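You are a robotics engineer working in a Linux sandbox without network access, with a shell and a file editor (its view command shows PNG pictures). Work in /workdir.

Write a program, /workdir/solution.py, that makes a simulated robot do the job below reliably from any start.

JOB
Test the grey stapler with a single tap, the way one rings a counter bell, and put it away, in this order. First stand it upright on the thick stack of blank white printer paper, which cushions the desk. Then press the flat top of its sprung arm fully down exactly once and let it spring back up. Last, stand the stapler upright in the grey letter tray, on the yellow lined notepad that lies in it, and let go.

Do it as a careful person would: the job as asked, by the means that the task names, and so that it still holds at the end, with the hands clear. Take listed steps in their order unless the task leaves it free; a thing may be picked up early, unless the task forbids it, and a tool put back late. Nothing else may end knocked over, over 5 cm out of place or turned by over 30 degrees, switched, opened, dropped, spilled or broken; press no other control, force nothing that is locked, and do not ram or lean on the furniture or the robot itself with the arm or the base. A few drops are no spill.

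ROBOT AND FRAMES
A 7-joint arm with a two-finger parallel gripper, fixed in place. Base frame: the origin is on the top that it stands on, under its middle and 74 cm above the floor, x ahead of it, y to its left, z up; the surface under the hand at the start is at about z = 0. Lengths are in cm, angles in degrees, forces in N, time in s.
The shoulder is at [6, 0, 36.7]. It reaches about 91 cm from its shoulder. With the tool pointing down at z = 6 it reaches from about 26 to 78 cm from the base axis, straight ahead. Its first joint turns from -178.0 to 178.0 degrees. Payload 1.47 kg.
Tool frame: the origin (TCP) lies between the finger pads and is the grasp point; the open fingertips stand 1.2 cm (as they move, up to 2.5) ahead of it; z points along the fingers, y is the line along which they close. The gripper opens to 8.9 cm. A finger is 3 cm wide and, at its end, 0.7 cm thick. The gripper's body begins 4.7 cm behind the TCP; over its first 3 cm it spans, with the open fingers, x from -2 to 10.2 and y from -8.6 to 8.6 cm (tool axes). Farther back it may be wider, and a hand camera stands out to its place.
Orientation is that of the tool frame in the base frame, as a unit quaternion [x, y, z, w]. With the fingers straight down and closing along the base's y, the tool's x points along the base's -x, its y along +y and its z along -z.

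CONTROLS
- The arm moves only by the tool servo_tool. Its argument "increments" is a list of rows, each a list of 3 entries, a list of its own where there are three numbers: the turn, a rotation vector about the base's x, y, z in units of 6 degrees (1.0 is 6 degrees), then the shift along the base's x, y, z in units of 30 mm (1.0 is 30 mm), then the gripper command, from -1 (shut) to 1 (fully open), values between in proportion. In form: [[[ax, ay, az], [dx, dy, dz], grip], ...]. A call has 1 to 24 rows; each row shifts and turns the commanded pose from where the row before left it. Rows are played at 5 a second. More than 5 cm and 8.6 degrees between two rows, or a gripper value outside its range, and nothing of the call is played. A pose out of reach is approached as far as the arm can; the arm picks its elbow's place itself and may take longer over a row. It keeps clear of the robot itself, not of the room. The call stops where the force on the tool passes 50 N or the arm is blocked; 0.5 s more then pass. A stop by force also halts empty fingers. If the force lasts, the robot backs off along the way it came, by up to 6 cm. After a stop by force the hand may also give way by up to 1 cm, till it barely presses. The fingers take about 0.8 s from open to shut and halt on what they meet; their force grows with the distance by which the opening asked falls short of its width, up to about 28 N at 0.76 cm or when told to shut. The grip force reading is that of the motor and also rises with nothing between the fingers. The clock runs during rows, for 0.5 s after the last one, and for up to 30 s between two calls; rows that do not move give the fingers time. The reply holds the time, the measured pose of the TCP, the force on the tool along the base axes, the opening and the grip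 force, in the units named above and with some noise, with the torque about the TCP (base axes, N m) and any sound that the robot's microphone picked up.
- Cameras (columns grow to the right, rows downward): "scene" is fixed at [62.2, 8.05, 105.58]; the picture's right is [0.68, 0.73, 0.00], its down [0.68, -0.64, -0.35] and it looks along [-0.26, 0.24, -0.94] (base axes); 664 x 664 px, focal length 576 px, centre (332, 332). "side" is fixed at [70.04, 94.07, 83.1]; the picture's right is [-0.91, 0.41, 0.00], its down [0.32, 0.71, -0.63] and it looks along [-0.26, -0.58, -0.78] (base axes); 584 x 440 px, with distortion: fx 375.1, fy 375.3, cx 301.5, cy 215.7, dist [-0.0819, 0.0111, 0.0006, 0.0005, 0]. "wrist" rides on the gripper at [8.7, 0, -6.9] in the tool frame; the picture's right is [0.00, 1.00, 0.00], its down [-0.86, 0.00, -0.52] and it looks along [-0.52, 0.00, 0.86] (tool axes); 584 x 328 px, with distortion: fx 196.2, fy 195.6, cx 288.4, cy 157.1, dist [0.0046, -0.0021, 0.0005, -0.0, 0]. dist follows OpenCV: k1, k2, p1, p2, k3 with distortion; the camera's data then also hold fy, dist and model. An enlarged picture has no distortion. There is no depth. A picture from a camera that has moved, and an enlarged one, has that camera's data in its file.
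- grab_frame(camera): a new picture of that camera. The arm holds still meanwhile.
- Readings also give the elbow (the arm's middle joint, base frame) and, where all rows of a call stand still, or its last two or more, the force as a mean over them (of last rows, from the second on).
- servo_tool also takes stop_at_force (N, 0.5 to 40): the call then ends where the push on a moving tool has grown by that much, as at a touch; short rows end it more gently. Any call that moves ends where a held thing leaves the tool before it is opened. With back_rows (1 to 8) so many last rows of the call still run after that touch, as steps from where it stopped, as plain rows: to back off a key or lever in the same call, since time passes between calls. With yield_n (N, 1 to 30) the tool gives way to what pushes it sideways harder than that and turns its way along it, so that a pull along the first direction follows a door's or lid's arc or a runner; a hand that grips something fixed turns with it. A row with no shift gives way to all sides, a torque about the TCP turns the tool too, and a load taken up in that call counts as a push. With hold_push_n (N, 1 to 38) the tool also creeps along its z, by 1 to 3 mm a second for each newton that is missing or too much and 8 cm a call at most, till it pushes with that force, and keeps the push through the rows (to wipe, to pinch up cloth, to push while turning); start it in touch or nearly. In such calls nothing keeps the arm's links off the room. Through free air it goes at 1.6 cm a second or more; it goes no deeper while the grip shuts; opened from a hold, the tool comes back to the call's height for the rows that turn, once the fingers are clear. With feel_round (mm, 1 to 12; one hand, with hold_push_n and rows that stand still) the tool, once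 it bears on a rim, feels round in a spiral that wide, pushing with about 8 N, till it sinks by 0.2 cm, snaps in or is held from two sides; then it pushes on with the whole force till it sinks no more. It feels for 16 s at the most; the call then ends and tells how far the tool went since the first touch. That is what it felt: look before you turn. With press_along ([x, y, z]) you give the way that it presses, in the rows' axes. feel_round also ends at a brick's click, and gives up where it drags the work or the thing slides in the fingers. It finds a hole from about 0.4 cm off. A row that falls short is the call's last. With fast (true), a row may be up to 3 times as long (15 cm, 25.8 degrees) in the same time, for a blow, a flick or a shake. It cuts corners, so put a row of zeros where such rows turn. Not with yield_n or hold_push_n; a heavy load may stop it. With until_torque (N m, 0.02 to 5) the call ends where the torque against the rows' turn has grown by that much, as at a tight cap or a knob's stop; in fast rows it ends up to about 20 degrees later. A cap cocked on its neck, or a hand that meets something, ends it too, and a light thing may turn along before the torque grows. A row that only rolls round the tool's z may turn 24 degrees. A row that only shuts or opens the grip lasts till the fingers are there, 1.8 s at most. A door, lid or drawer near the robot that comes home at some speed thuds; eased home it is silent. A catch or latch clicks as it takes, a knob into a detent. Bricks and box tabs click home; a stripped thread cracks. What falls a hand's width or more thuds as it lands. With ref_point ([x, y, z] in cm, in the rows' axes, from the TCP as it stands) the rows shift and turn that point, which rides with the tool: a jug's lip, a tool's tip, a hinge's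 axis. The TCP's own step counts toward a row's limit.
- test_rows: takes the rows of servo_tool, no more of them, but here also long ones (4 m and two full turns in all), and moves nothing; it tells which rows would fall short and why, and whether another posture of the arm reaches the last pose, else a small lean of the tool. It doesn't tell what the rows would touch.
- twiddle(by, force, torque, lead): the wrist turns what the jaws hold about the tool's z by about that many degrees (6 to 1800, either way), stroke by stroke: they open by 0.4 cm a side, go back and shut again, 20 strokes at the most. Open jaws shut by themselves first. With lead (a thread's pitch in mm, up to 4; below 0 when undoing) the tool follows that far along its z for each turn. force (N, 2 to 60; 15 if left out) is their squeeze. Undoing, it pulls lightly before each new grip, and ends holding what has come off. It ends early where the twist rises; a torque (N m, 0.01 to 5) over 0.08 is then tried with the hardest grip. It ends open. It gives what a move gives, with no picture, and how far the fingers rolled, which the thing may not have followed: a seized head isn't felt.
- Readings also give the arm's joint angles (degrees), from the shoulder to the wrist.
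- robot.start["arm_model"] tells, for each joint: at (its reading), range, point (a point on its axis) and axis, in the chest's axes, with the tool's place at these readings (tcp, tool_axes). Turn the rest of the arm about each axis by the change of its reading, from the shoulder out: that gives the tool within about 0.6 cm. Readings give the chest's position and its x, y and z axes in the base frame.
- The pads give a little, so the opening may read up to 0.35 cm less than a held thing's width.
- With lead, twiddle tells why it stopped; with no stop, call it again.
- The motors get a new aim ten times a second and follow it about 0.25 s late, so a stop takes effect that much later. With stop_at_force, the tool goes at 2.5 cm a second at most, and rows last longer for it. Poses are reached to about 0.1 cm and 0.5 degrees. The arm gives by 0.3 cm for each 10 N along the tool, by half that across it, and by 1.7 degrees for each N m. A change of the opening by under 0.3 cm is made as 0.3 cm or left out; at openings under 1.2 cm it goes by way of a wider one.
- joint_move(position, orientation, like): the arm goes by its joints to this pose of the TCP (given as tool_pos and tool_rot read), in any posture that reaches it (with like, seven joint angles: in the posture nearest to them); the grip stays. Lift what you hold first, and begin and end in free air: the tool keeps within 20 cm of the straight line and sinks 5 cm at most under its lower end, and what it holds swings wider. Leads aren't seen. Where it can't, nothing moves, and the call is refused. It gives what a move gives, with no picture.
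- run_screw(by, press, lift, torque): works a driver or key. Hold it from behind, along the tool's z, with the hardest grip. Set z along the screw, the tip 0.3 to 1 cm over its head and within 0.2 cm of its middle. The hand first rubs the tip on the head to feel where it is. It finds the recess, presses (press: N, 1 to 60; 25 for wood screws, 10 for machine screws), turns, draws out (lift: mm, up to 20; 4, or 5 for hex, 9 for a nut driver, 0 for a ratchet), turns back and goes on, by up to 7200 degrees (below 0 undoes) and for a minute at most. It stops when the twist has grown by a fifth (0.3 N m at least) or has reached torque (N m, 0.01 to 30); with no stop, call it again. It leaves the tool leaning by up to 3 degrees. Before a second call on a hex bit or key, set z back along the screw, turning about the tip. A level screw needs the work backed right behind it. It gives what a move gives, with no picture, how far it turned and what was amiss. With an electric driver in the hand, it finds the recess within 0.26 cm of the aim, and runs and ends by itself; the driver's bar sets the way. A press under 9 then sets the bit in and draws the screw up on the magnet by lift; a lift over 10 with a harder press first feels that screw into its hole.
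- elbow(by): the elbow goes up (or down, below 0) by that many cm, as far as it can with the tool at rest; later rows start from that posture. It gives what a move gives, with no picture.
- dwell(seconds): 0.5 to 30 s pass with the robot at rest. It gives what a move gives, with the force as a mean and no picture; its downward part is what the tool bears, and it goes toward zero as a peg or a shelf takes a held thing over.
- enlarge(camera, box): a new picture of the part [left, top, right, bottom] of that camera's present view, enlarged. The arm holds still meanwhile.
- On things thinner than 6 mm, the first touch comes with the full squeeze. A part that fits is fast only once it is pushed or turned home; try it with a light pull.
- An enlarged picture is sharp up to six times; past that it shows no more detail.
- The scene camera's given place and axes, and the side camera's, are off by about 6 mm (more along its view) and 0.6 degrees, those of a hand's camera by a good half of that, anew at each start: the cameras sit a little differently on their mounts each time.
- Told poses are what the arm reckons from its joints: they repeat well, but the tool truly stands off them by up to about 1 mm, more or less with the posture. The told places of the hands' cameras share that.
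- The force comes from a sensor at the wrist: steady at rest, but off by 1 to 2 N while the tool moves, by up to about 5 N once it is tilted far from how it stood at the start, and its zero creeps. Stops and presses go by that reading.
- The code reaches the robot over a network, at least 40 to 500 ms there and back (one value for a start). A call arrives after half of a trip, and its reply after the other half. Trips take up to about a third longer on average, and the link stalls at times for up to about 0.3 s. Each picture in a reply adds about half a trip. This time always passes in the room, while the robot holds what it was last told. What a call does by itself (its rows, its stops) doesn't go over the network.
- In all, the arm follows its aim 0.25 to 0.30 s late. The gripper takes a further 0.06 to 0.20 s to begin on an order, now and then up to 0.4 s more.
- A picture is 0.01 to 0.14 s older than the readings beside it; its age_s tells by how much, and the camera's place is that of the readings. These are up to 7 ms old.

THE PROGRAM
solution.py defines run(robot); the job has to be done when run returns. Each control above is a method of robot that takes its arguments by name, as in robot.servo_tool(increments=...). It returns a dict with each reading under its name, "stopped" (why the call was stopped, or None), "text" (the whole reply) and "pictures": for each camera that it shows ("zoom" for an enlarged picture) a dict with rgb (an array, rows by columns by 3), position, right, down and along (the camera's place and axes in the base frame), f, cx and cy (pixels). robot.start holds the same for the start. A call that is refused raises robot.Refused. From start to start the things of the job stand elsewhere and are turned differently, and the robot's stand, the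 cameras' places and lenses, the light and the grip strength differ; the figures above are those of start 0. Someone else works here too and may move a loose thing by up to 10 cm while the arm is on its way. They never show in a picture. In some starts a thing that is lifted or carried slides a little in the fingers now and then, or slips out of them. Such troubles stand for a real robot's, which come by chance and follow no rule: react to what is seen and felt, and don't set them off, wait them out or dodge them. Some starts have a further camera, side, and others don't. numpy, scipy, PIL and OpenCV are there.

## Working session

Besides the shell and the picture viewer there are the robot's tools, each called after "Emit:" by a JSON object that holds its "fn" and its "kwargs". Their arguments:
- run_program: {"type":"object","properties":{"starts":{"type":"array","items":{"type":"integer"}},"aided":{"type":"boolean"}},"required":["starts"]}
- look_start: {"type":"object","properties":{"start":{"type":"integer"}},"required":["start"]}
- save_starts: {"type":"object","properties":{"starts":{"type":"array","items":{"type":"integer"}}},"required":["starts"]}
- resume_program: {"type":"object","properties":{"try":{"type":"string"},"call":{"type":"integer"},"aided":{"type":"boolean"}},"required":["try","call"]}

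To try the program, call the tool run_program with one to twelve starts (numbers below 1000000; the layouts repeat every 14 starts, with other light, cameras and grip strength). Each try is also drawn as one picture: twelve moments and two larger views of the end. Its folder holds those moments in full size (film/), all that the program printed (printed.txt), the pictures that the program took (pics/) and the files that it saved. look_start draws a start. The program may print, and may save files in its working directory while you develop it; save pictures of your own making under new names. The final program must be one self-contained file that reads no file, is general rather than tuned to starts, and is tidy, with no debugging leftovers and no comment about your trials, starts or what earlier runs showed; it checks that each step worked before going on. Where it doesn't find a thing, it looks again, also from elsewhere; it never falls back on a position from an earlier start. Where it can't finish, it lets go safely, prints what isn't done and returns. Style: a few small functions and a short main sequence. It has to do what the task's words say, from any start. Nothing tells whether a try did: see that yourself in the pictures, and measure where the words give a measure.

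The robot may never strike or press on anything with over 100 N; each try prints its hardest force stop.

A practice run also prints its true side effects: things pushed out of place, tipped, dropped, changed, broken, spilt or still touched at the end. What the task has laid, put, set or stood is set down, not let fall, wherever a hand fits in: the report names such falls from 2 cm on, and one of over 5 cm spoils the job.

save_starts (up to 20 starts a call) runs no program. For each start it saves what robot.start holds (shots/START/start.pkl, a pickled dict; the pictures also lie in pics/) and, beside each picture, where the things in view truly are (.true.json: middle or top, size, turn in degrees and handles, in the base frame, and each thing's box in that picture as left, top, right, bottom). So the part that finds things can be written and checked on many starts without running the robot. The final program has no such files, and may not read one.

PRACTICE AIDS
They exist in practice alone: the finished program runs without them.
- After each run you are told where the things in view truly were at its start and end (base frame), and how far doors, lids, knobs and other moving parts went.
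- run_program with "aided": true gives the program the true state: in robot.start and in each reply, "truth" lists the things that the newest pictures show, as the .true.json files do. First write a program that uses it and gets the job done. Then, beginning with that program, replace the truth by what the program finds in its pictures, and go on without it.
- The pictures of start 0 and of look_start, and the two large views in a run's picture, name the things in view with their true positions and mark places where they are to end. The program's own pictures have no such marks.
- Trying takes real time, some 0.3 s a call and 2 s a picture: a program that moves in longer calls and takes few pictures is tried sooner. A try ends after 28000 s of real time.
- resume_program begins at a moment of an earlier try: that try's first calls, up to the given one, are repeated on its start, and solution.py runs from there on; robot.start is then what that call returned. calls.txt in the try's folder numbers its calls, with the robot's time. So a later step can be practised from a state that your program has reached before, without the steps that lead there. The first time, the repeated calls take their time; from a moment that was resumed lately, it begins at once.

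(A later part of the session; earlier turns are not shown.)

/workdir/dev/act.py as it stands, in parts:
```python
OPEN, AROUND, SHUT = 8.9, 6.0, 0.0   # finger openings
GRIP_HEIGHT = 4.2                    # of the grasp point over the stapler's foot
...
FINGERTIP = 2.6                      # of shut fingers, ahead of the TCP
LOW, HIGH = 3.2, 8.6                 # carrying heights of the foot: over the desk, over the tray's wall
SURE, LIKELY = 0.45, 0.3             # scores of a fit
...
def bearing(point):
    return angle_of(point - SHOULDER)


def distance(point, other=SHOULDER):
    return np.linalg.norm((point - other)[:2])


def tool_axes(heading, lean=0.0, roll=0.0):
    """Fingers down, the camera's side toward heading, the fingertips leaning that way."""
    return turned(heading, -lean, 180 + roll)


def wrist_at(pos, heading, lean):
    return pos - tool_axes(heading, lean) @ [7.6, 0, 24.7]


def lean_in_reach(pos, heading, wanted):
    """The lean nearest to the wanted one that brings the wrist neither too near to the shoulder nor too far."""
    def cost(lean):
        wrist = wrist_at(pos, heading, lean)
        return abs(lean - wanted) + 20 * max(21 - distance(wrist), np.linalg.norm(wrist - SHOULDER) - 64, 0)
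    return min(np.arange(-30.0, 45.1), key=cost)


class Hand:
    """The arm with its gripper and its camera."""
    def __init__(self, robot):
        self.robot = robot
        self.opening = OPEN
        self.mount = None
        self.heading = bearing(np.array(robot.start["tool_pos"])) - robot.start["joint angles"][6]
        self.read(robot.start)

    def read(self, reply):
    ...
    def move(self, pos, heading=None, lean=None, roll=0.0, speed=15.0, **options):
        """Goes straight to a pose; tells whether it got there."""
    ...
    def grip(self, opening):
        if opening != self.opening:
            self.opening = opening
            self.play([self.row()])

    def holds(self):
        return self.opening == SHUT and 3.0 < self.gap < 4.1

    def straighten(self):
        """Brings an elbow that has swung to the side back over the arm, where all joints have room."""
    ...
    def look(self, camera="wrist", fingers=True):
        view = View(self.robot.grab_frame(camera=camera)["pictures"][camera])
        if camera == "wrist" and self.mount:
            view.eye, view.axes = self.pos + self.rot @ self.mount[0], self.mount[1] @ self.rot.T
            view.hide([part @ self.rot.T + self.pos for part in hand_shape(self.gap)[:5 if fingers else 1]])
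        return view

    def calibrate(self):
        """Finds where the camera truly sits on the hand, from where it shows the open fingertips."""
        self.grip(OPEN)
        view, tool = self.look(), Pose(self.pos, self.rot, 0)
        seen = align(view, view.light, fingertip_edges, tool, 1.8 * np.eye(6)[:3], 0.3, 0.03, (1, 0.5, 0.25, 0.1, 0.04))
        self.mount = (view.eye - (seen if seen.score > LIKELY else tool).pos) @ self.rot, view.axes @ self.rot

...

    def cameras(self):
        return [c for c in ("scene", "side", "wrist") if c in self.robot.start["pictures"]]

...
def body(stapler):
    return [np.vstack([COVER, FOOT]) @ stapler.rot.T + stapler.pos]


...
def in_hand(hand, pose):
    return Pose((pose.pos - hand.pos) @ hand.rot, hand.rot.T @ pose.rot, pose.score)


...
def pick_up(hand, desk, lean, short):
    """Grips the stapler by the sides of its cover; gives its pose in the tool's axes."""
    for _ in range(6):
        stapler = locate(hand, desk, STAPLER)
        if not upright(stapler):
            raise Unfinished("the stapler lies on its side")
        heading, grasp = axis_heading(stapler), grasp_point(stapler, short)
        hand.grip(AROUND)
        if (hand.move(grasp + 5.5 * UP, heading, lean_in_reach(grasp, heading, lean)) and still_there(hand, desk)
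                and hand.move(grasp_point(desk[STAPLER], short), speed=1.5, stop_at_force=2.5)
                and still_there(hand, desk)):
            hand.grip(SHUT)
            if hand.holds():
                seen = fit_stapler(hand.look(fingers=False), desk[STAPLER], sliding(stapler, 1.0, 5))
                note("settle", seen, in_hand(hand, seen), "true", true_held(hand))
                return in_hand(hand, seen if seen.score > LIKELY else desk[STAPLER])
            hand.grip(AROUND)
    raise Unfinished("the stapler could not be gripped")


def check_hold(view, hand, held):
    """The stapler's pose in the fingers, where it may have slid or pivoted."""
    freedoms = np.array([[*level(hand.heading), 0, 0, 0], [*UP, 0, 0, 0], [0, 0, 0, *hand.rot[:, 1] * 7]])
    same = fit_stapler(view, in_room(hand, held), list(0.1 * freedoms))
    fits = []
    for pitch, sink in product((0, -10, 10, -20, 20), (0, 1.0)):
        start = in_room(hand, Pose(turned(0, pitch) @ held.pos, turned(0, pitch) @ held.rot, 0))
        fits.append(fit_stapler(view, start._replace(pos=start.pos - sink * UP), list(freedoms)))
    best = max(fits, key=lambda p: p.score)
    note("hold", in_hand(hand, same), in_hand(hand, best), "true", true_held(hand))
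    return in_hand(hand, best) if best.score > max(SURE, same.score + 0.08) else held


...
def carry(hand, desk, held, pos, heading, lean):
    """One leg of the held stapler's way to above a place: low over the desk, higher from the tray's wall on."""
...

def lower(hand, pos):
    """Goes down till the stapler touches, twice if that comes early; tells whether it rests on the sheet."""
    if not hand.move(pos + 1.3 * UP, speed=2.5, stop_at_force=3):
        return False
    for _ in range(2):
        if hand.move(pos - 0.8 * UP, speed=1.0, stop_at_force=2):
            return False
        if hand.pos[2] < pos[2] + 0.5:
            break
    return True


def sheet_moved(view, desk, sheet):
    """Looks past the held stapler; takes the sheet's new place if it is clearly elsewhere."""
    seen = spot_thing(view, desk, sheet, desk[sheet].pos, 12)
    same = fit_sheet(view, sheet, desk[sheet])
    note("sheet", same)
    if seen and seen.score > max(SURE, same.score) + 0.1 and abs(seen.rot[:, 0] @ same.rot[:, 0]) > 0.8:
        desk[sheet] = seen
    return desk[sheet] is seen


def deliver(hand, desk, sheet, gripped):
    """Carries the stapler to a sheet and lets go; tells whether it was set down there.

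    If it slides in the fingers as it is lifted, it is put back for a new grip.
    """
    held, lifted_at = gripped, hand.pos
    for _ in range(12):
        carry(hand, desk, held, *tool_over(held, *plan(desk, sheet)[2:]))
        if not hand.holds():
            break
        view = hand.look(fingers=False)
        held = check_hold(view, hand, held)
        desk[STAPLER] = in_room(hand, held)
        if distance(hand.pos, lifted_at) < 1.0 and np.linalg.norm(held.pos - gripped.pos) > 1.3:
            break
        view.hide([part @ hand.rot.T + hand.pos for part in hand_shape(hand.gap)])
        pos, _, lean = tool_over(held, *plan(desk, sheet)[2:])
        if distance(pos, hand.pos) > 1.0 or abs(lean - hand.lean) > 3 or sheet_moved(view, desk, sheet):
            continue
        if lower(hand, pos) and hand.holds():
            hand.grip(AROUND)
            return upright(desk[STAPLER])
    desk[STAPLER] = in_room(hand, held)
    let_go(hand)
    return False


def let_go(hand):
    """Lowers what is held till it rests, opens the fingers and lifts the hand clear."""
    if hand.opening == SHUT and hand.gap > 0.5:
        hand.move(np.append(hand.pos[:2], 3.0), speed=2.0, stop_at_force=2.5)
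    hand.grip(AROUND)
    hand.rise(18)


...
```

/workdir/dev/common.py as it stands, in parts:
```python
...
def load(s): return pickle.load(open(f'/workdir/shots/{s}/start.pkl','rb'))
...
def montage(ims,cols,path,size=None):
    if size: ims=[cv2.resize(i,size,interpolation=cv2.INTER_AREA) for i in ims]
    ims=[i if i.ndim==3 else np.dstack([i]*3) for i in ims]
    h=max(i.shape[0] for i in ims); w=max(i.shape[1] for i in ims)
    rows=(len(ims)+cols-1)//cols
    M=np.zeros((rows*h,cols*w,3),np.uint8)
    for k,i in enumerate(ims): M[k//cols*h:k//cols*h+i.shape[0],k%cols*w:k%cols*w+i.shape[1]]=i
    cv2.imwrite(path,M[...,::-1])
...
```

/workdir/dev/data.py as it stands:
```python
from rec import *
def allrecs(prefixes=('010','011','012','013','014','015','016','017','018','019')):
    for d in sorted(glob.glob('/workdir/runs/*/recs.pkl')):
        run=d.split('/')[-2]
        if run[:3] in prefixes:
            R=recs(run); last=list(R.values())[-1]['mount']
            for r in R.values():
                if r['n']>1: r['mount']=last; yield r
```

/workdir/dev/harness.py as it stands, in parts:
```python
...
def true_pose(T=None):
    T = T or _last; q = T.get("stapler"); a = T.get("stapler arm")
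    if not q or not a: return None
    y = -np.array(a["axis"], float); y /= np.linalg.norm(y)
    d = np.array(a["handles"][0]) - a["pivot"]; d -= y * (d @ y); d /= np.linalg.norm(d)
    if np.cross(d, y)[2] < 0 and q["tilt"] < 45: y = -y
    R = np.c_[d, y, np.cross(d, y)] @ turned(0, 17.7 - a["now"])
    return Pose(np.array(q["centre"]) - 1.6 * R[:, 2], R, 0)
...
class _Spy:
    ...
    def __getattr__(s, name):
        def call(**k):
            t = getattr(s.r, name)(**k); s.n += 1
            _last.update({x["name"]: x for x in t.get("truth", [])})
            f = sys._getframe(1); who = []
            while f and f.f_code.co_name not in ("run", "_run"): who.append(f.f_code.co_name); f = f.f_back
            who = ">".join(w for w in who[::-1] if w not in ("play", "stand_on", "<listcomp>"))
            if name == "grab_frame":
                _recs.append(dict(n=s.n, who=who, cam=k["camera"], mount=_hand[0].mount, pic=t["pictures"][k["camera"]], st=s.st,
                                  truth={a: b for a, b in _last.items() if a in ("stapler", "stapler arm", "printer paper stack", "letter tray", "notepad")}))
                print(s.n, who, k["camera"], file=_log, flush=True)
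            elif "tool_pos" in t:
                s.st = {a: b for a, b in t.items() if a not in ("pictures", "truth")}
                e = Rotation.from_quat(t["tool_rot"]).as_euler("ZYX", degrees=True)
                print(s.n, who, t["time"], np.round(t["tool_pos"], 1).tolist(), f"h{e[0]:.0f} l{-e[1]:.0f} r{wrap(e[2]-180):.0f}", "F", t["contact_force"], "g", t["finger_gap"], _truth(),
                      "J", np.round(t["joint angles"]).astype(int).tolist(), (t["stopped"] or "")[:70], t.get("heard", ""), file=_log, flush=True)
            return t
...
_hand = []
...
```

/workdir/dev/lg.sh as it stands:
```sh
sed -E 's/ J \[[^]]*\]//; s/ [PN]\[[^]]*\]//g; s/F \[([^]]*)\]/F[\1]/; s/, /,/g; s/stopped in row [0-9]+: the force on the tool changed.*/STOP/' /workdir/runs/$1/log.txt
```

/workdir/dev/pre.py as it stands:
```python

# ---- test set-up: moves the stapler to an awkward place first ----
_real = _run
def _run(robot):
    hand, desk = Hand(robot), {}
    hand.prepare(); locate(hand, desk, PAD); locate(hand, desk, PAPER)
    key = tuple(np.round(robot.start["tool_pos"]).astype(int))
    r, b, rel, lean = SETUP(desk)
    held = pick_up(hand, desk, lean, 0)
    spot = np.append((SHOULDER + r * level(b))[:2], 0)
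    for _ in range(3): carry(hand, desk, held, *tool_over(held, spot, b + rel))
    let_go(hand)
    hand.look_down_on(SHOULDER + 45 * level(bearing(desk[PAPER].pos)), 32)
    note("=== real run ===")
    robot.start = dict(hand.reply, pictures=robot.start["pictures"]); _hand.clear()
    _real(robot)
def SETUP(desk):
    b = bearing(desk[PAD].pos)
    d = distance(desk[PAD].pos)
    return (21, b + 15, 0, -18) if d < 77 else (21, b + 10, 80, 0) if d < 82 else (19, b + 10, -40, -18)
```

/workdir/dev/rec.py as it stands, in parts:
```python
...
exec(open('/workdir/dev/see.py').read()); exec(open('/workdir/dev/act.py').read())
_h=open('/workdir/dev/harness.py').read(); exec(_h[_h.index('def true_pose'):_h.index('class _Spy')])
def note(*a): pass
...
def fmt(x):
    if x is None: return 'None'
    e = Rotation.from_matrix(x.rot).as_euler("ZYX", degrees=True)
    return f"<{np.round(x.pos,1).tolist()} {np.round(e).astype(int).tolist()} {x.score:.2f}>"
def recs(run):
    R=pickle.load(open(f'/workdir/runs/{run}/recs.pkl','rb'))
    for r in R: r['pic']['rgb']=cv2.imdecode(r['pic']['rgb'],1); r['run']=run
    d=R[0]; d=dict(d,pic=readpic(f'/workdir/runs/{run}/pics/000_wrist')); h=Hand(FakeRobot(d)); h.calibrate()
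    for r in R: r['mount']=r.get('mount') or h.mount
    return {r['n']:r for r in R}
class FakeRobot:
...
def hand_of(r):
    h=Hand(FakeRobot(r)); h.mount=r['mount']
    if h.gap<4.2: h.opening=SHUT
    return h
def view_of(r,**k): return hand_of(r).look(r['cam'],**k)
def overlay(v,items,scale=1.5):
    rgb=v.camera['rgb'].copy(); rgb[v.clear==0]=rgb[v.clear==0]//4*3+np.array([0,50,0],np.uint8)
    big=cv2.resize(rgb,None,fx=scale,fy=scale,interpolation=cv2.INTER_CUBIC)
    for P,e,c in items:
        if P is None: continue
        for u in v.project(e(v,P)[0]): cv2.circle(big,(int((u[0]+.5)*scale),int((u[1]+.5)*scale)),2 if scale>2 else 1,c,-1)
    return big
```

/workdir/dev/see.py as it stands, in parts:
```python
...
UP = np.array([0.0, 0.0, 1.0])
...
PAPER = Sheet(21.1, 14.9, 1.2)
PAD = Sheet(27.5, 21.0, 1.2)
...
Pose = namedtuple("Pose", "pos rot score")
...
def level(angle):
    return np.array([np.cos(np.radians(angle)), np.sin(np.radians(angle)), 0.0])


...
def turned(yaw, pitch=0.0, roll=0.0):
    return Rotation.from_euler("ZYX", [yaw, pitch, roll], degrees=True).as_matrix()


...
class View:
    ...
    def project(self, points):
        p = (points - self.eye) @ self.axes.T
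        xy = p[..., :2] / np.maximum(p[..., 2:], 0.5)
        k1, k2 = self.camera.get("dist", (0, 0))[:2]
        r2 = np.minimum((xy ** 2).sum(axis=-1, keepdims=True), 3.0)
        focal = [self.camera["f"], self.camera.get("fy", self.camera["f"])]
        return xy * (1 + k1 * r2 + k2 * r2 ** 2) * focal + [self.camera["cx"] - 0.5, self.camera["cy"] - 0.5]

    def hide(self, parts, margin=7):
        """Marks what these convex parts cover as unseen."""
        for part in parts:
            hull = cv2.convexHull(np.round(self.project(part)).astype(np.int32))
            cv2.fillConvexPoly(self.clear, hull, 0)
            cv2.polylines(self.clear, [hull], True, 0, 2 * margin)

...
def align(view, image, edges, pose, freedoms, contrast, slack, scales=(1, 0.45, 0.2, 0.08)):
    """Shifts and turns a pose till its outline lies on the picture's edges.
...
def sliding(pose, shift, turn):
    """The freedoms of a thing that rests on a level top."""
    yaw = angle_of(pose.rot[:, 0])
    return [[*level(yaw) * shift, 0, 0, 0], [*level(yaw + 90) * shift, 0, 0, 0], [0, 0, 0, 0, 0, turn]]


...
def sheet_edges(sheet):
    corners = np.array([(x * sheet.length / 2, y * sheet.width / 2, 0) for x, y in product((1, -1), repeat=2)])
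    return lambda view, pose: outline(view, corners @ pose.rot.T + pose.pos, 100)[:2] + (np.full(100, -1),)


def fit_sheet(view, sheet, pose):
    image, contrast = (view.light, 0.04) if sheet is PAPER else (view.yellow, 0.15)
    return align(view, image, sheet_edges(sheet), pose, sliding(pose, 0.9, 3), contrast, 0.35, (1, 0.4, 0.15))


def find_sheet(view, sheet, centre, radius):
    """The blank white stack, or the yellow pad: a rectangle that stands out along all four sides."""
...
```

```bash
cd /workdir/dev; python3 sm.py 016; for r in 50 51 52; do sh lg.sh 016_start$r | sed -n '/real run/,$p' | grep -m3 -E 'pick_up>move|settle' | cut -c1-140; done
```

```text
== 016_start50 272 arm could not be pressed down. Not done: tapping it, standing it on the notepad.
  |j3|max 18 j6 21 j7 50
  still 0.61 0.55 0.65 0.52 0.65 0.55 0.44 0.59 | sheet 0.16 0.16 0.17 0.14 0.15 0.16 0.13 0.14 0.16 0.17 0.17 0.67 | tap []
   28 let_go>move 43.5 [18.2,14.8,8.0] h13 l-23 r-1 g 3.48 S[20.5,15.3,4.6] y-167 t5 arm -0.0 stopped 
   29 let_go>grip 44.7 [18.1,14.8,8.0] h13 l-23 r-1 g 5.95 S[20.3,15.3,1.6] y-166 t0 arm -0.0  
   30 let_go>rise>move 46.3 [18.0,14.8,17.9] h13 l-23 r-1 g 5.95 S[20.3,15.3,1.6] y-166 t0 arm -0.0  
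  hold 58 (1.4, 4.1, 20, '0.36') (0.7, 6.1, 5, '0.64') (2.4, 7.1, 19, '0.00')
   59 deliver>let_go>move 82.5 [20.4,15.0,7.4] h14 l-19 r0 g 3.56 S[20.3,15.0,1.6] y-166 t0 arm 0.6 stopped 
   60 deliver>let_go>grip 83.8 [20.4,15.0,7.4] h14 l-19 r0 g 6.01 S[20.3,15.0,1.6] y-166 t0 arm -0.0  
   61 deliver>let_go>rise>move 85.3 [20.4,15.0,18.0] h14 l-19 r0 g 6.01 S[20.3,15.0,1.6] y-166 t0 arm -0.0  
  hold 75 (1.6, 3.9, 20, '0.55') (1.5, 3.8, 20, '0.66') (1.5, 3.9, 20, '0.00')
  hold 77 (1.4, 3.7, 19, '0.25') (-0.7, 4.6, 1, '0.41') (-2.3, 8.8, 21, '0.00')
   78 deliver>lower>move 112.4 [54.5,37.2,6.8] h42 l-21 r0 g 3.41 S[50.4,33.7,1.6] y-140 t0 arm 3.2 stopped thud
  hold 80 (1.4, 3.7, 19, '0.24') (1.4, 3.5, 44, '0.38') (-2.3, 8.7, 20, '0.00')
   81 deliver>lower>move 114.8 [54.4,37.0,7.1] h42 l-20 r-0 g 3.41 S[50.4,33.6,1.6] y-140 t0 arm 1.7 stopped 
  hold 83 (1.5, 3.7, 20, '0.24') (1.0, 2.9, 49, '0.40') (-2.4, 8.6, 20, '0.00')
   84 deliver>lower>move 117.4 [54.5,37.1,7.2] h42 l-20 r-0 g 3.41 S[50.5,33.6,1.6] y-139 t0 arm 1.5 stopped 
  hold 86 (1.5, 3.7, 20, '0.22') (-0.9, 4.6, 0, '0.38') (-2.5, 8.6, 20, '0.00')
   87 deliver>lower>move 120.0 [54.3,37.1,7.0] h42 l-20 r-0 g 3.41 S[50.3,33.6,1.6] y-140 t0 arm 2.4 stopped 
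  hold 89 (1.6, 3.7, 21, '0.22') (1.1, 2.7, 49, '0.41') (-2.5, 8.5, 20, '0.00')
   90 deliver>lower>move 122.7 [54.4,37.1,7.0] h42 l-20 r-0 g 3.41 S[50.4,33.6,1.6] y-140 t0 arm 2.4 stopped 
  hold 92 (1.5, 3.7, 19, '0.23') (1.3, 3.6, 43, '0.39') (-2.4, 8.6, 20, '0.00')
   93 deliver>lower>move 125.3 [54.4,37.1,7.0] h42 l-20 r-0 g 3.41 S[50.5,33.6,1.6] y-139 t0 arm 2.5 stopped 
  hold 95 (1.6, 3.7, 20, '0.21') (1.0, 2.9, 49, '0.40') (-2.4, 8.6, 20, '0.00')
   96 deliver>lower>move 127.9 [54.4,37.1,7.1] h42 l-20 r-0 g 3.41 S[50.5,33.6,1.6] y-139 t0 arm 2.2 stopped 
  hold 98 (1.6, 3.7, 20, '0.23') (1.1, 2.7, 49, '0.40') (-2.4, 8.6, 20, '0.00')
   99 deliver>lower>move 130.6 [54.4,37.0,6.9] h42 l-20 r0 g 3.41 S[50.4,33.6,1.6] y-139 t0 arm 2.7 stopped 
  hold 101 (1.5, 3.7, 20, '0.23') (-0.8, 4.6, 0, '0.38') (-2.4, 8.6, 21, '0.00')
   102 deliver>lower>move 133.6 [54.4,37.1,6.8] h42 l-20 r0 g 3.41 S[50.4,33.6,1.6] y-139 t0 arm 3.5 stopped 
  hold 104 (1.5, 3.6, 20, '0.23') (-0.5, 4.2, 2, '0.37') (-2.5, 8.6, 20, '0.00')
   105 deliver>lower>move 136.1 [54.5,37.0,7.0] h42 l-20 r-0 g 3.41 S[50.6,33.5,1.6] y-139 t0 arm 2.2 stopped 
  hold 107 (1.5, 3.7, 20, '0.23') (-0.7, 4.4, 1, '0.37') (-2.4, 8.6, 20, '0.00')
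   108 deliver>lower>move 138.7 [54.4,37.1,7.0] h42 l-20 r-0 g 3.41 S[50.4,33.5,1.6] y-138 t0 arm 2.4 stopped 
   109 deliver>let_go>move 139.9 [54.4,37.1,6.9] h42 l-20 r-0 g 3.41 S[50.4,33.5,1.6] y-138 t0 arm 3.1 stopped 
   110 deliver>let_go>grip 141.2 [54.3,37.0,6.9] h42 l-20 r-0 g 5.95 S[50.4,33.5,1.6] y-138 t0 arm -0.0  
   111 deliver>let_go>rise>move 142.8 [54.3,37.1,18.0] h42 l-20 r-0 g 5.95 S[50.4,33.5,1.6] y-138 t0 arm -0.0  
   137 deliver>lower>move 175.4 [64.3,45.1,6.4] h42 l8 r-0 g 3.52 S[64.4,45.2,3.8] y-138 t8 arm -0.0 stopped in row 10: the force on the tool changed by 
== 016_start51 134 standing the stapler on the paper stack, tapping it, standing it on the notepad.
  |j3|max 46 j6 -6 j7 122
  still 0.74 0.63 0.64 0.64 0.62 0.63 0.64 0.61 | sheet | tap []
   28 let_go>move 37.6 [18.9,16.5,7.6] h132 l-0 r0 g 3.51 S[19.0,16.4,5.0] y132 t4 arm -0.0 stopped 
   29 let_go>grip 39.5 [18.9,16.5,7.6] h132 l-0 r0 g 5.97 S[19.4,16.0,1.6] y132 t0 arm -0.0  
   30 let_go>rise>move 40.9 [18.7,16.6,17.8] h133 l0 r0 g 5.97 S[19.4,16.0,1.6] y132 t0 arm -0.0  
   86 let_go>rise>move 128.9 [19.2,15.9,18.0] h132 l1 r-0 g 5.97 S[19.4,16.0,1.6] y132 t0 arm -0.0  
== 016_start52 112 standing the stapler on the paper stack, tapping it, standing it on the notepad.
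  |j3|max 24 j6 16 j7 57
  still 0.53 0.45 | sheet | tap []
   28 let_go>move 45.4 [17.6,17.8,7.5] h57 l-17 r-0 g 3.53 S[17.9,18.1,4.9] y-123 t5 arm -0.0  
   29 let_go>grip 47.8 [17.7,17.8,7.5] h57 l-17 r0 g 5.91 S[18.2,18.4,1.6] y-121 t0 arm -0.0  
   30 let_go>rise>move 48.8 [17.7,17.8,7.5] h57 l-17 r0 g 5.97 S[18.2,18.4,1.6] y-121 t0 arm -0.0 stopped in row 1: the arm was blocked (hand on the robo
   72 let_go>grip 109.2 [57.4,45.4,19.9] h42 l25 r-0 g 5.97 S[18.2,18.4,1.6] y-121 t0 arm -0.0  
51 pick_up>move 73.1 [20.3,14.8,9.8] h14 l-19 r0 F[-0.3,-0.2,0.4] g 5.95 S[20.3,15.3,1.6] y-166 t0 arm -0.0  
53 pick_up>move 78.0 [20.4,15.0,4.3] h14 l-19 r0 F[-0.2,-0.2,0.5] g 5.95 S[20.3,15.3,1.6] y-166 t0 arm -0.0  
  # settle <[20.4,15.0,0.0] [12,0,0] 0.50> <[1.3,-0.0,4.0] [2,19,-179] 0.50> true <[1.4,-0.1,4.0] [0,19,-179] 0.00>
53 pick_up>move 68.3 [19.2,15.8,9.7] h133 l-0 r0 F[-0.1,0.4,0.5] g 5.97 S[19.4,16.0,1.6] y132 t0 arm -0.0  
55 pick_up>move 73.0 [19.4,15.9,5.7] h133 l0 r-0 F[-0.2,0.1,0.3] g 5.97 S[19.4,16.0,1.6] y132 t0 arm -0.0  
59 pick_up>move 79.1 [19.1,15.7,9.7] h132 l1 r-0 F[-0.3,0.2,0.3] g 5.97 S[19.4,16.0,1.6] y132 t0 arm -0.0  
```

```bash
cd /workdir/dev; python3 - <<'E'
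import pickle,numpy as np
s=pickle.load(open('/workdir/shots/0/start.pkl','rb'))
for k in ('at','range','point'): print(k,np.round(s['arm_model'][k],1).tolist())
E
for r in 50 51 52; do grep -E '^(27|28|30) ' ../runs/016_start$r/log.txt | sed -E 's/ [PN]\[[^]]*\]//g'; done; grep -E '^(55) ' ../runs/016_start51/log.txt| sed -E 's/ [PN]\[[^]]*\]//g'; sh lg.sh 016_start52 | sed -n '/real run/,$p' | sed -n '1,22p' | cut -c1-150
```

```text
at [62.3, -5.7, 5.4, 123.8, 0.5, 62.0, -112.8]
range [[-175.0, 175.0], [-116.0, 118.0], [-175.0, 175.0], [-3.0, 181.0], [-175.0, 175.0], [-95.0, 178.0], [-175.0, 175.0]]
point [[6.0, 0.0, 0.0], [6.0, 0.0, 0.0], [4.6, -2.6, 29.2], [6.6, 2.3, 29.7], [19.6, 33.5, 20.4], [19.6, 33.5, 20.4], [22.5, 40.5, 10.6]]
27 carry>move 42.5 [18.1, 14.8, 8.0] h13 l-23 r-1 F [28.7, 0.8, -1.0] g 3.48 S[20.5, 15.3, 4.6] y-167 t4 arm -0.0 J [38, 3, 5, 166, 19, 34, 12]  
28 let_go>move 43.5 [18.2, 14.8, 8.0] h13 l-23 r-1 F [2.3, -1.1, -3.0] g 3.48 S[20.5, 15.3, 4.6] y-167 t5 arm -0.0 J [38, 2, 5, 166, 19, 33, 12] stopped in row 2: the force on the tool changed by as much as was aske 
30 let_go>rise>move 46.3 [18.0, 14.8, 17.9] h13 l-23 r-1 F [-0.1, -0.2, 0.5] g 5.95 S[20.3, 15.3, 1.6] y-166 t0 arm -0.0 J [36, -23, 5, 165, 14, 60, 18]  
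27 carry>move 36.8 [19.0, 16.6, 7.5] h132 l0 r0 F [6.8, 1.2, -4.4] g 3.51 S[19.0, 16.5, 4.9] y131 t3 arm -0.0 J [36, -1, 20, 179, 13, 3, -88]  
28 let_go>move 37.6 [18.9, 16.5, 7.6] h132 l-0 r0 F [3.8, 0.1, -2.8] g 3.51 S[19.0, 16.4, 5.0] y132 t4 arm -0.0 J [35, -2, 21, 179, 12, 3, -87] stopped in row 1: the force on the tool changed by as much as was aske 
30 let_go>rise>move 40.9 [18.7, 16.6, 17.8] h133 l0 r0 F [-0.2, 0.1, 0.1] g 5.97 S[19.4, 16.0, 1.6] y132 t0 arm -0.0 J [42, -43, 16, 178, 16, 45, -91]  
27 carry>move 44.3 [17.7, 17.9, 7.5] h57 l-17 r-0 F [8.1, 2.7, -6.3] g 3.53 S[17.9, 18.1, 4.9] y-123 t5 arm -0.0 J [56, 4, 1, 165, 0, 28, 0]  
28 let_go>move 45.4 [17.6, 17.8, 7.5] h57 l-17 r-0 F [8.3, 2.0, -7.4] g 3.53 S[17.9, 18.1, 4.9] y-123 t5 arm -0.0 J [56, 4, 1, 165, 0, 28, 0]  
30 let_go>rise>move 48.8 [17.7, 17.8, 7.5] h57 l-17 r0 F [0.3, 0.4, -0.4] g 5.97 S[18.2, 18.4, 1.6] y-121 t0 arm -0.0 J [56, 4, 1, 166, 0, 27, 0] stopped in row 1: the arm was blocked (hand on the robot's body); the  
55 pick_up>move 73.0 [19.4, 15.9, 5.7] h133 l0 r-0 F [-0.2, 0.1, 0.3] g 5.97 S[19.4, 16.0, 1.6] y132 t0 arm -0.0 J [47, 7, 6, 178, 8, -6, -88]  
  # === real run ===
34 prepare>calibrate>look wrist
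35 prepare>move 56.4 [45.0,25.9,32.0] h33 l-0 r-0 F[0.2,-0.1,-0.1] g 8.84 S[18.2,18.4,1.6] y-121 t0 arm -0.0  
36 locate>guesses>look scene
  # spot notepad <[62.6,50.2,1.2] [138,0,0] 0.60>
37 locate>guesses>look side
  # spot notepad <[62.4,49.9,1.2] [136,0,0] 0.37>
38 locate>guesses>look wrist
  # spot notepad None
39 locate>look_closely>look_down_on>move 62.2 [57.5,45.7,20.0] h42 l26 r-0 F[1.0,-0.2,0.4] g 8.84 S[18.2,18.4,1.6] y-121 t0 arm -0.0  
40 locate>look_closely>look_down_on>look wrist
  # spot notepad None
41 locate>look_closely>look_down_on>move 64.1 [57.4,45.4,20.0] h41 l25 r0 F[0.5,-0.2,0.5] g 8.84 S[18.2,18.4,1.6] y-121 t0 arm -0.0  
42 locate>look_closely>look_down_on>look wrist
  # spot notepad None
43 locate>guesses>look_down_on>move 67.8 [49.5,16.6,33.9] h21 l0 r-0 F[-0.1,-0.2,-0.5] g 8.84 S[18.2,18.4,1.6] y-121 t0 arm -0.0  
44 locate>guesses>look_down_on>look wrist
45 locate>guesses>look scene
  # spot notepad <[62.6,50.2,1.2] [138,0,0] 0.59>
46 locate>guesses>look side
  # spot notepad <[62.5,49.8,1.2] [136,0,0] 0.35>
47 locate>guesses>look wrist
```

View /workdir/runs/016_start52/film.png

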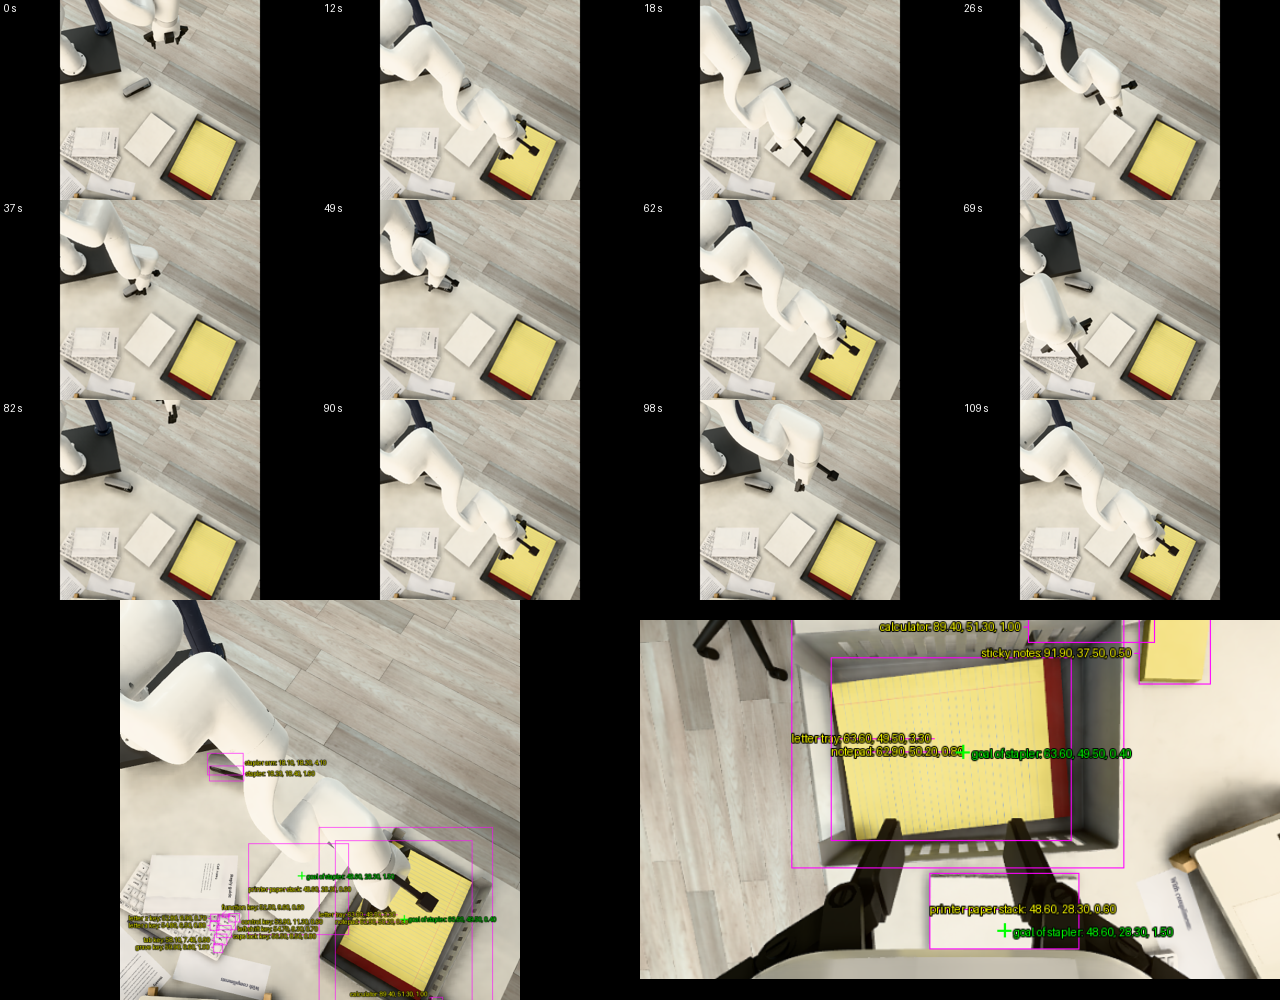

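```bash
cd /workdir/dev; cat > t4.py <<'E'
from rec import *
R=recs('016_start52')
print([(n,np.round(r['mount'][0],2).tolist()) for n,r in R.items() if n in (7,9,40)], [n for n,r in R.items() if 'calibrate' in r['who']])
ims=[]
for n in (1,34):
    r=R[n]; h=Hand(FakeRobot(r)); v=h.look(); tool=Pose(h.pos,h.rot,0)
    seen=align(v, v.light, fingertip_edges, tool, 1.8 * np.eye(6)[:3], 0.3, 0.03, (1, 0.5, 0.25, 0.1, 0.04))
    print(n,np.round((seen.pos-tool.pos)@h.rot,2),seen.score, np.round((v.eye-tool.pos)@h.rot,2))
    ims.append(overlay(v,[(tool,fingertip_edges,(0,0,255)),(seen,fingertip_edges,(255,0,0))],1.3))
for n,r in R.items():
    if r['cam']=='wrist' and r['who'].endswith('look_down_on>look') and 'closely' in r['who'] and n in (6,7,8,9,40):
        v=view_of(r); N=r['truth']['notepad']; f=find_sheet(v,PAD,np.array(N['centre']),14); print(n,[fmt(x) for x in f])
        ims.append(overlay(v,[(f[0],sheet_edges(PAD),(255,0,0))],1.3))
montage(ims[:4],2,'/workdir/pics/a.png')
E
python3 t4.py
```

```text
[(7, [8.72, 0.11, -7.18]), (9, [8.72, 0.11, -7.18]), (40, [9.32, 1.31, -8.94])] [1, 34]
1 [-0.09 -0.03  0.11] 0.7347111876076015 [ 8.63  0.08 -7.07]
34 [-0.61 -1.45  1.82] 0.3688741365399633 [ 8.72 -0.14 -7.12]
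7 ['<[61.6, 51.0, 1.2] [138, 0, 0] 0.52>', '<[59.7, 47.7, 1.2] [138, 0, 0] -0.04>', '<[62.5, 46.1, 1.2] [48, 0, 0] -0.04>']
40 ['<[64.5, 45.2, 1.2] [48, 0, 0] 0.19>', '<[57.8, 51.3, 1.2] [48, 0, 0] 0.13>', '<[64.1, 49.9, 1.2] [138, 0, 0] 0.12>']
```

View /workdir/pics/a.png

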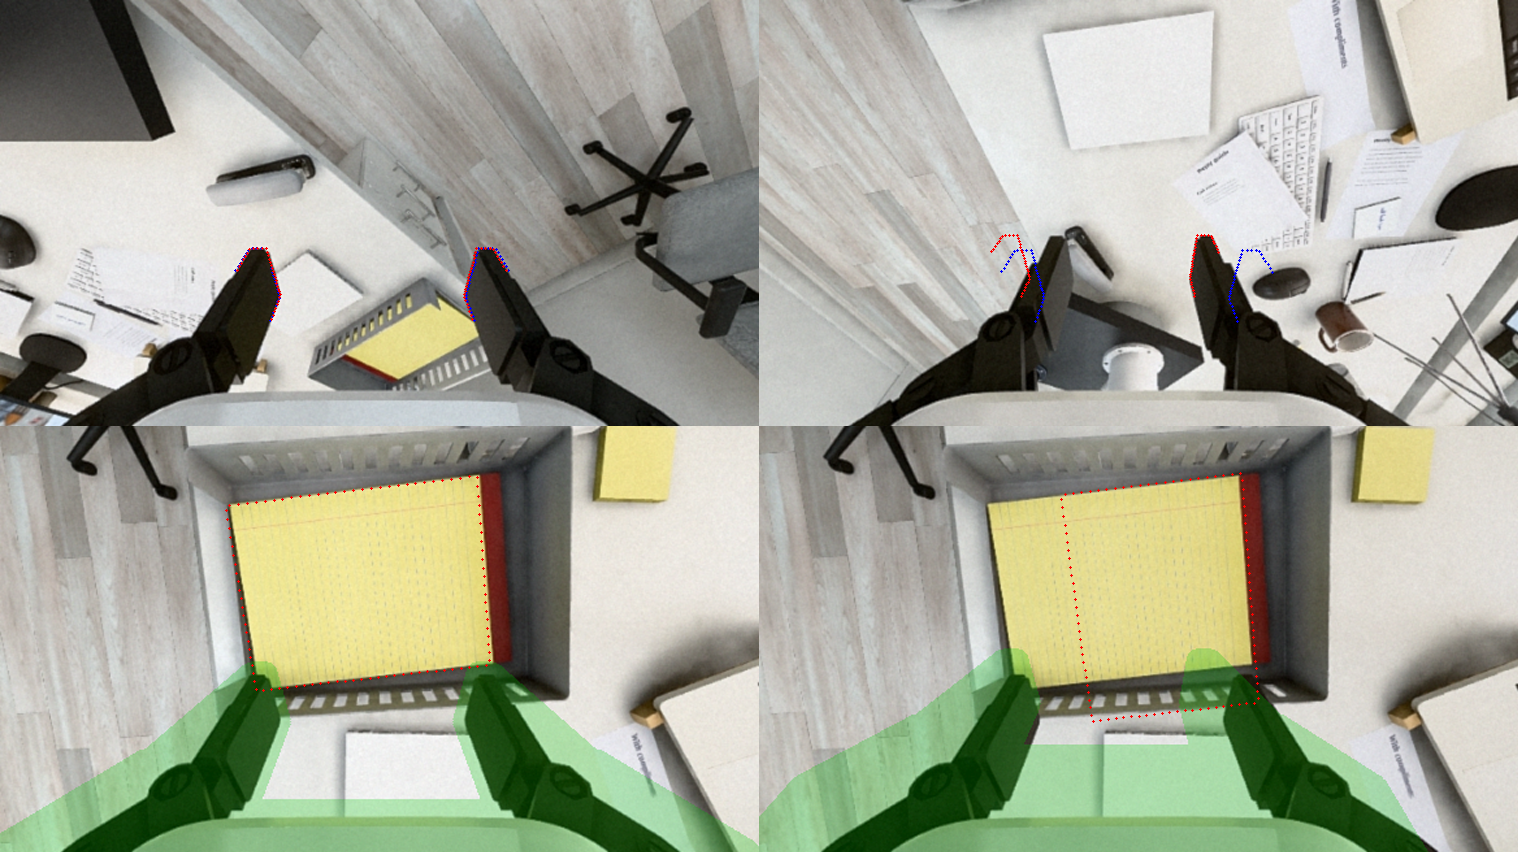

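```bash
cd /workdir/dev; cat > t5.py <<'E'
from data import *
S=[]
for s in range(60):
    d=load(s); h=Hand(FakeRobot(dict(st=d,pic=d['pictures']['wrist']))); v=h.look(); tool=Pose(h.pos,h.rot,0)
    seen=align(v, v.light, fingertip_edges, tool, 1.8 * np.eye(6)[:3], 0.3, 0.03, (1, 0.5, 0.25, 0.1, 0.04)); S.append((round(seen.score,2),s))
print(sorted(S)[:8],np.median([x[0] for x in S]))
rows=[]
for r in allrecs(('012','013','014','015')):
    if r['cam']!='wrist' or 'guesses' in r['who'] or 'locate' not in r['who'] or 'notepad' not in r['truth']: continue
    N=r['truth']['notepad']; v=view_of(r); u=v.project(np.array(N['centre']))
    if not(240<u[0]<340 and 70<u[1]<170): continue
    T=true_pose(r['truth']); on=np.linalg.norm(T.pos[:2]-N['centre'][:2])<9
    if on: v.hide(body(T),9)
    P=Pose(np.append(N['centre'][:2],1.2)+1.1*level(N['yaw']-90),turned(N['yaw']+90),0)
    f=find_sheet(v,PAD,P.pos,14)[0]; g=fit_sheet(v,PAD,f)
    e=[align(v,v.yellow,sheet_edges(PAD),f,sliding(f,.9,3),c,.35,(.4,.15)).score for c in (.08,.05)]
    rows.append((f.score,g.score,*e,np.linalg.norm((f.pos-P.pos)[:2]),r['run'],r['n'],on))
rows.sort()
print(len(rows),np.percentile([x[:5] for x in rows],[0,10,50,90],axis=0).round(2))
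for x in rows[:6]: print(np.round(x[:5],2),x[5:])
E
python3 t5.py; python3 - <<'E'
import glob,re,numpy as np
o={}
for f in glob.glob('/workdir/runs/01[2-5]*/log.txt'):
    L=open(f).read().split('\n')
    for a,b in zip(L,L[1:]):
        if 'look_down_on>look' in a and 'guesses' not in a and b.startswith('  # spot'):
            m=re.search(r' ([-0-9.]*)>',b); o.setdefault(b.split()[2]+('*' if 'closely' in a else ''),[]).append(float(m.group(1)) if m else 0)
for k,v in o.items(): print(k,len(v),np.sort(v)[:14],np.median(v))
E
```

```text
[(0.53, 59), (0.55, 32), (0.57, 56), (0.61, 10), (0.62, 17), (0.63, 21), (0.64, 5), (0.64, 54)] 0.75
113 [[0.35 0.34 0.46 0.61 0.14]
 [0.49 0.49 0.63 0.71 0.25]
 [0.57 0.57 0.7  0.79 0.43]
 [0.66 0.66 0.79 0.85 1.05]]
[0.35 0.41 0.69 0.78 1.38] ('014_start36', 104, np.True_)
[0.37 0.34 0.57 0.64 1.34] ('015_start36', 48, np.False_)
[0.38 0.36 0.46 0.61 1.37] ('014_start36', 92, np.True_)
[0.44 0.41 0.63 0.7  1.31] ('014_start36', 86, np.True_)
[0.44 0.45 0.65 0.73 1.23] ('014_start36', 45, np.False_)
[0.45 0.44 0.67 0.71 1.33] ('014_start36', 98, np.True_)
notepad 69 [0.48 0.49 0.49 0.5  0.5  0.5  0.5  0.51 0.51 0.51 0.52 0.52 0.52 0.52] 0.57
paper 54 [0.   0.   0.   0.   0.4  0.57 0.62 0.7  0.74 0.77 0.77 0.77 0.77 0.78] 0.825
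stapler 120 [0.   0.   0.3  0.3  0.35 0.36 0.37 0.37 0.39 0.39 0.46 0.46 0.46 0.47] 0.67
notepad* 10 [0.35 0.48 0.49 0.49 0.5  0.54 0.63 0.71 0.72 0.72] 0.52
paper* 6 [0.79 0.79 0.8  0.8  0.87 0.88] 0.8
stapler* 12 [0.71 0.72 0.72 0.75 0.75 0.78 0.78 0.79 0.8  0.8  0.8  0.81] 0.78
```

```bash
cd /workdir/dev; python3 - <<'E'
s=open('see.py').read()
s=s.replace('''    image, contrast = (view.light, 0.04) if sheet is PAPER else (view.yellow, 0.15)
''','''    image, contrast = (view.light, 0.04) if sheet is PAPER else (view.yellow, 0.07)
''')
open('see.py','w').write(s)
s=open('act.py').read()
def rep(a,b):
    global s
    assert s.count(a)==1,(s.count(a),a)
    s=s.replace(a,b)
def block(start,end,new):
    global s
    i=s.index(start); j=s.index(end,i); s=s[:i]+new+s[j:]
rep("LOW, HIGH = 3.2, 8.6                 # carrying heights of the foot: over the desk, over the tray's wall",
    "LOW, HIGH = 4.7, 10.0                # carrying heights of the foot: it clears the paper, or the tray, even if it sinks")
block('def wrist_at','def lean_in_reach','''def wrist_at(pos, heading, lean):
    fingers = tool_axes(heading, lean)[:, 2]
    outward = np.cross(np.cross(fingers, level(bearing(pos))), fingers)
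    return pos - 24.7 * fingers - 7.6 * outward / np.linalg.norm(outward)


''')
rep("max(21 - distance(wrist)","max(18.5 - distance(wrist)")
rep("return self.opening == SHUT and 3.0 < self.gap < 4.1","return self.opening == SHUT and self.gap > 0.5")
block('    def calibrate(self):','    def cameras','''    def find_mount(self):
        """Where the camera truly sits on the hand, from where it shows the open fingertips."""
        view, tool = self.look(), Pose(self.pos, self.rot, 0)
        seen = align(view, view.light, fingertip_edges, tool, 1.8 * np.eye(6)[:3], 0.3, 0.03, (1, 0.5, 0.25, 0.1, 0.04))
        return Pose((view.eye - (seen if seen.score > SURE else tool).pos) @ self.rot, view.axes @ self.rot, seen.score)

    def prepare(self):
        """Turns the camera's side outward and finds the camera's mount, against two backgrounds."""
        self.grip(OPEN)
        first = self.find_mount()
        self.move(self.pos, bearing(self.pos), 0)
        self.straighten()
        self.mount = max(first, self.find_mount(), key=lambda mount: mount.score)

''')
rep("self.pos + self.rot @ self.mount[0], self.mount[1] @ self.rot.T","self.pos + self.rot @ self.mount.pos, self.mount.rot @ self.rot.T")
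rep('''        self.opening = OPEN
        self.mount = None
''','''        self.opening = robot.start["finger_gap"]
        self.mount = None
''')
rep('''            if hand.holds():
                seen''','''            if 3.0 < hand.gap < 4.1:
                seen''')
rep('''    return in_hand(hand, best) if best.score > max(SURE, same.score + 0.08) else held
''','''    return in_hand(hand, best) if best.score > max(SURE, same.score + 0.08) else held._replace(score=same.score)
''')
block('def lower(','def sheet_moved','''def lower(hand, pos):
    """Goes down gently till the held stapler rests on something; tells whether that was where it should be."""
    for _ in range(8):
        before = hand.pos[2]
        if hand.move(pos - 0.8 * UP, speed=1.0, stop_at_force=2) or not hand.holds():
            return False
        if hand.pos[2] < pos[2] + 0.5 or hand.pos[2] > before - 0.2:
            break
    return hand.pos[2] < pos[2] + 1.3


''')
rep("    for _ in range(12):\n        carry(","    for _ in range(9):\n        carry(")
rep("If it slides in the fingers as it is lifted, it is put back for a new grip.","If it slides as it is lifted, or sits in the fingers in an unknown way, it is put down for a new grip.")
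rep('''        if distance(hand.pos, lifted_at) < 1.0 and np.linalg.norm(held.pos - gripped.pos) > 1.3:
''','''        if held.score < LIKELY or distance(hand.pos, lifted_at) < 1 and np.linalg.norm(held.pos - gripped.pos) > 1.3:
''')
rep("        if lower(hand, pos) and hand.holds():","        if lower(hand, pos):")
rep('''    if hand.opening == SHUT and hand.gap > 0.5:
        hand.move(np.append(hand.pos[:2], 3.0), speed=2.0, stop_at_force=2.5)
''','''    if hand.holds():
        lower(hand, np.append(hand.pos[:2], GRIP_HEIGHT))
''')
open('act.py','w').write(s)
s=open('rec.py').read()
s=s.replace("h=Hand(FakeRobot(d)); h.calibrate()","h=Hand(FakeRobot(d)); h.mount=h.find_mount()")
s=s.replace("h=Hand(FakeRobot(r)); h.mount=r['mount']","h=Hand(FakeRobot(r)); h.mount=Pose(r['mount'][0],r['mount'][1],0)")
open('rec.py','w').write(s)
s=open('harness.py').read()
s=s.replace("mount=_hand[0].mount,","mount=_hand[0].mount and tuple(_hand[0].mount),")
open('harness.py','w').write(s)
s=open('pre.py').read()
s=s.replace("(21, b + 15, 0, -18) if d < 77 else (21, b + 10, 80, 0) if d < 82 else (19, b + 10, -40, -18)","(26, b + 8, 0, -5) if d < 77 else (23, b + 10, 80, 0) if d < 82 else (24, b + 20, 30, -10)")
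open('pre.py','w').write(s)
E
sed -i 's/    if 1 and .guesses.*//' t5.py; python3 ev1.py scene y | tail -3;  python3 ev1.py side y | tail -3
cat > t6.py <<'E'
from data import *
rows=[]
for r in allrecs(('012','013','014','015')):
    if r['cam']!='wrist' or not r['who'].endswith('deliver>look') or 'notepad' not in r['truth']: continue
    N=r['truth']['notepad']; v=view_of(r); T=true_pose(r['truth'])
    if np.linalg.norm(T.pos[:2]-N['centre'][:2])>5: continue
    v.hide(body(T),9)
    P=Pose(np.append(N['centre'][:2],1.2)+1.1*level(N['yaw']-90),turned(N['yaw']+90),0)
    f=find_sheet(v,PAD,P.pos,12); g=fit_sheet(v,PAD,P)
    bad=[x.score for x in f if distance(x.pos,P.pos)>2 and abs(x.rot[:,0]@P.rot[:,0])>.8]
    rows.append((g.score,max(bad,default=0),max(bad,default=0)-g.score))
print(len(rows),np.percentile(rows,[0,10,50,90,100],axis=0).round(2))
E
python3 t6.py; sh build.sh; cat pre.py >> ../solution.py
```

```text
scene y good pct [0.65 0.71 0.73 0.75 0.86] bad pct [-1.    0.06  0.57] flipwins 0 t 0.4
err mean [-0.08 -0.17 -0.15] std [0.87 0.99 0.48] max [1.9 2.  2.1]

side y good pct [-1.    0.52  0.61  0.7   0.85] bad pct [-1.    0.18  0.36] flipwins 0 t 0.4
err mean [ 0.29 -0.03 -0.4 ] std [0.87 0.75 2.06] max [ 2.6  2.2 10. ]
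10:0.37/-1 43:0.38/-1 46:-1/0.07 54:0.41/-1
47 [[ 0.13  0.   -0.69]
 [ 0.25  0.   -0.67]
 [ 0.58  0.   -0.57]
 [ 0.67  0.   -0.21]
 [ 0.69  0.46 -0.12]]
```

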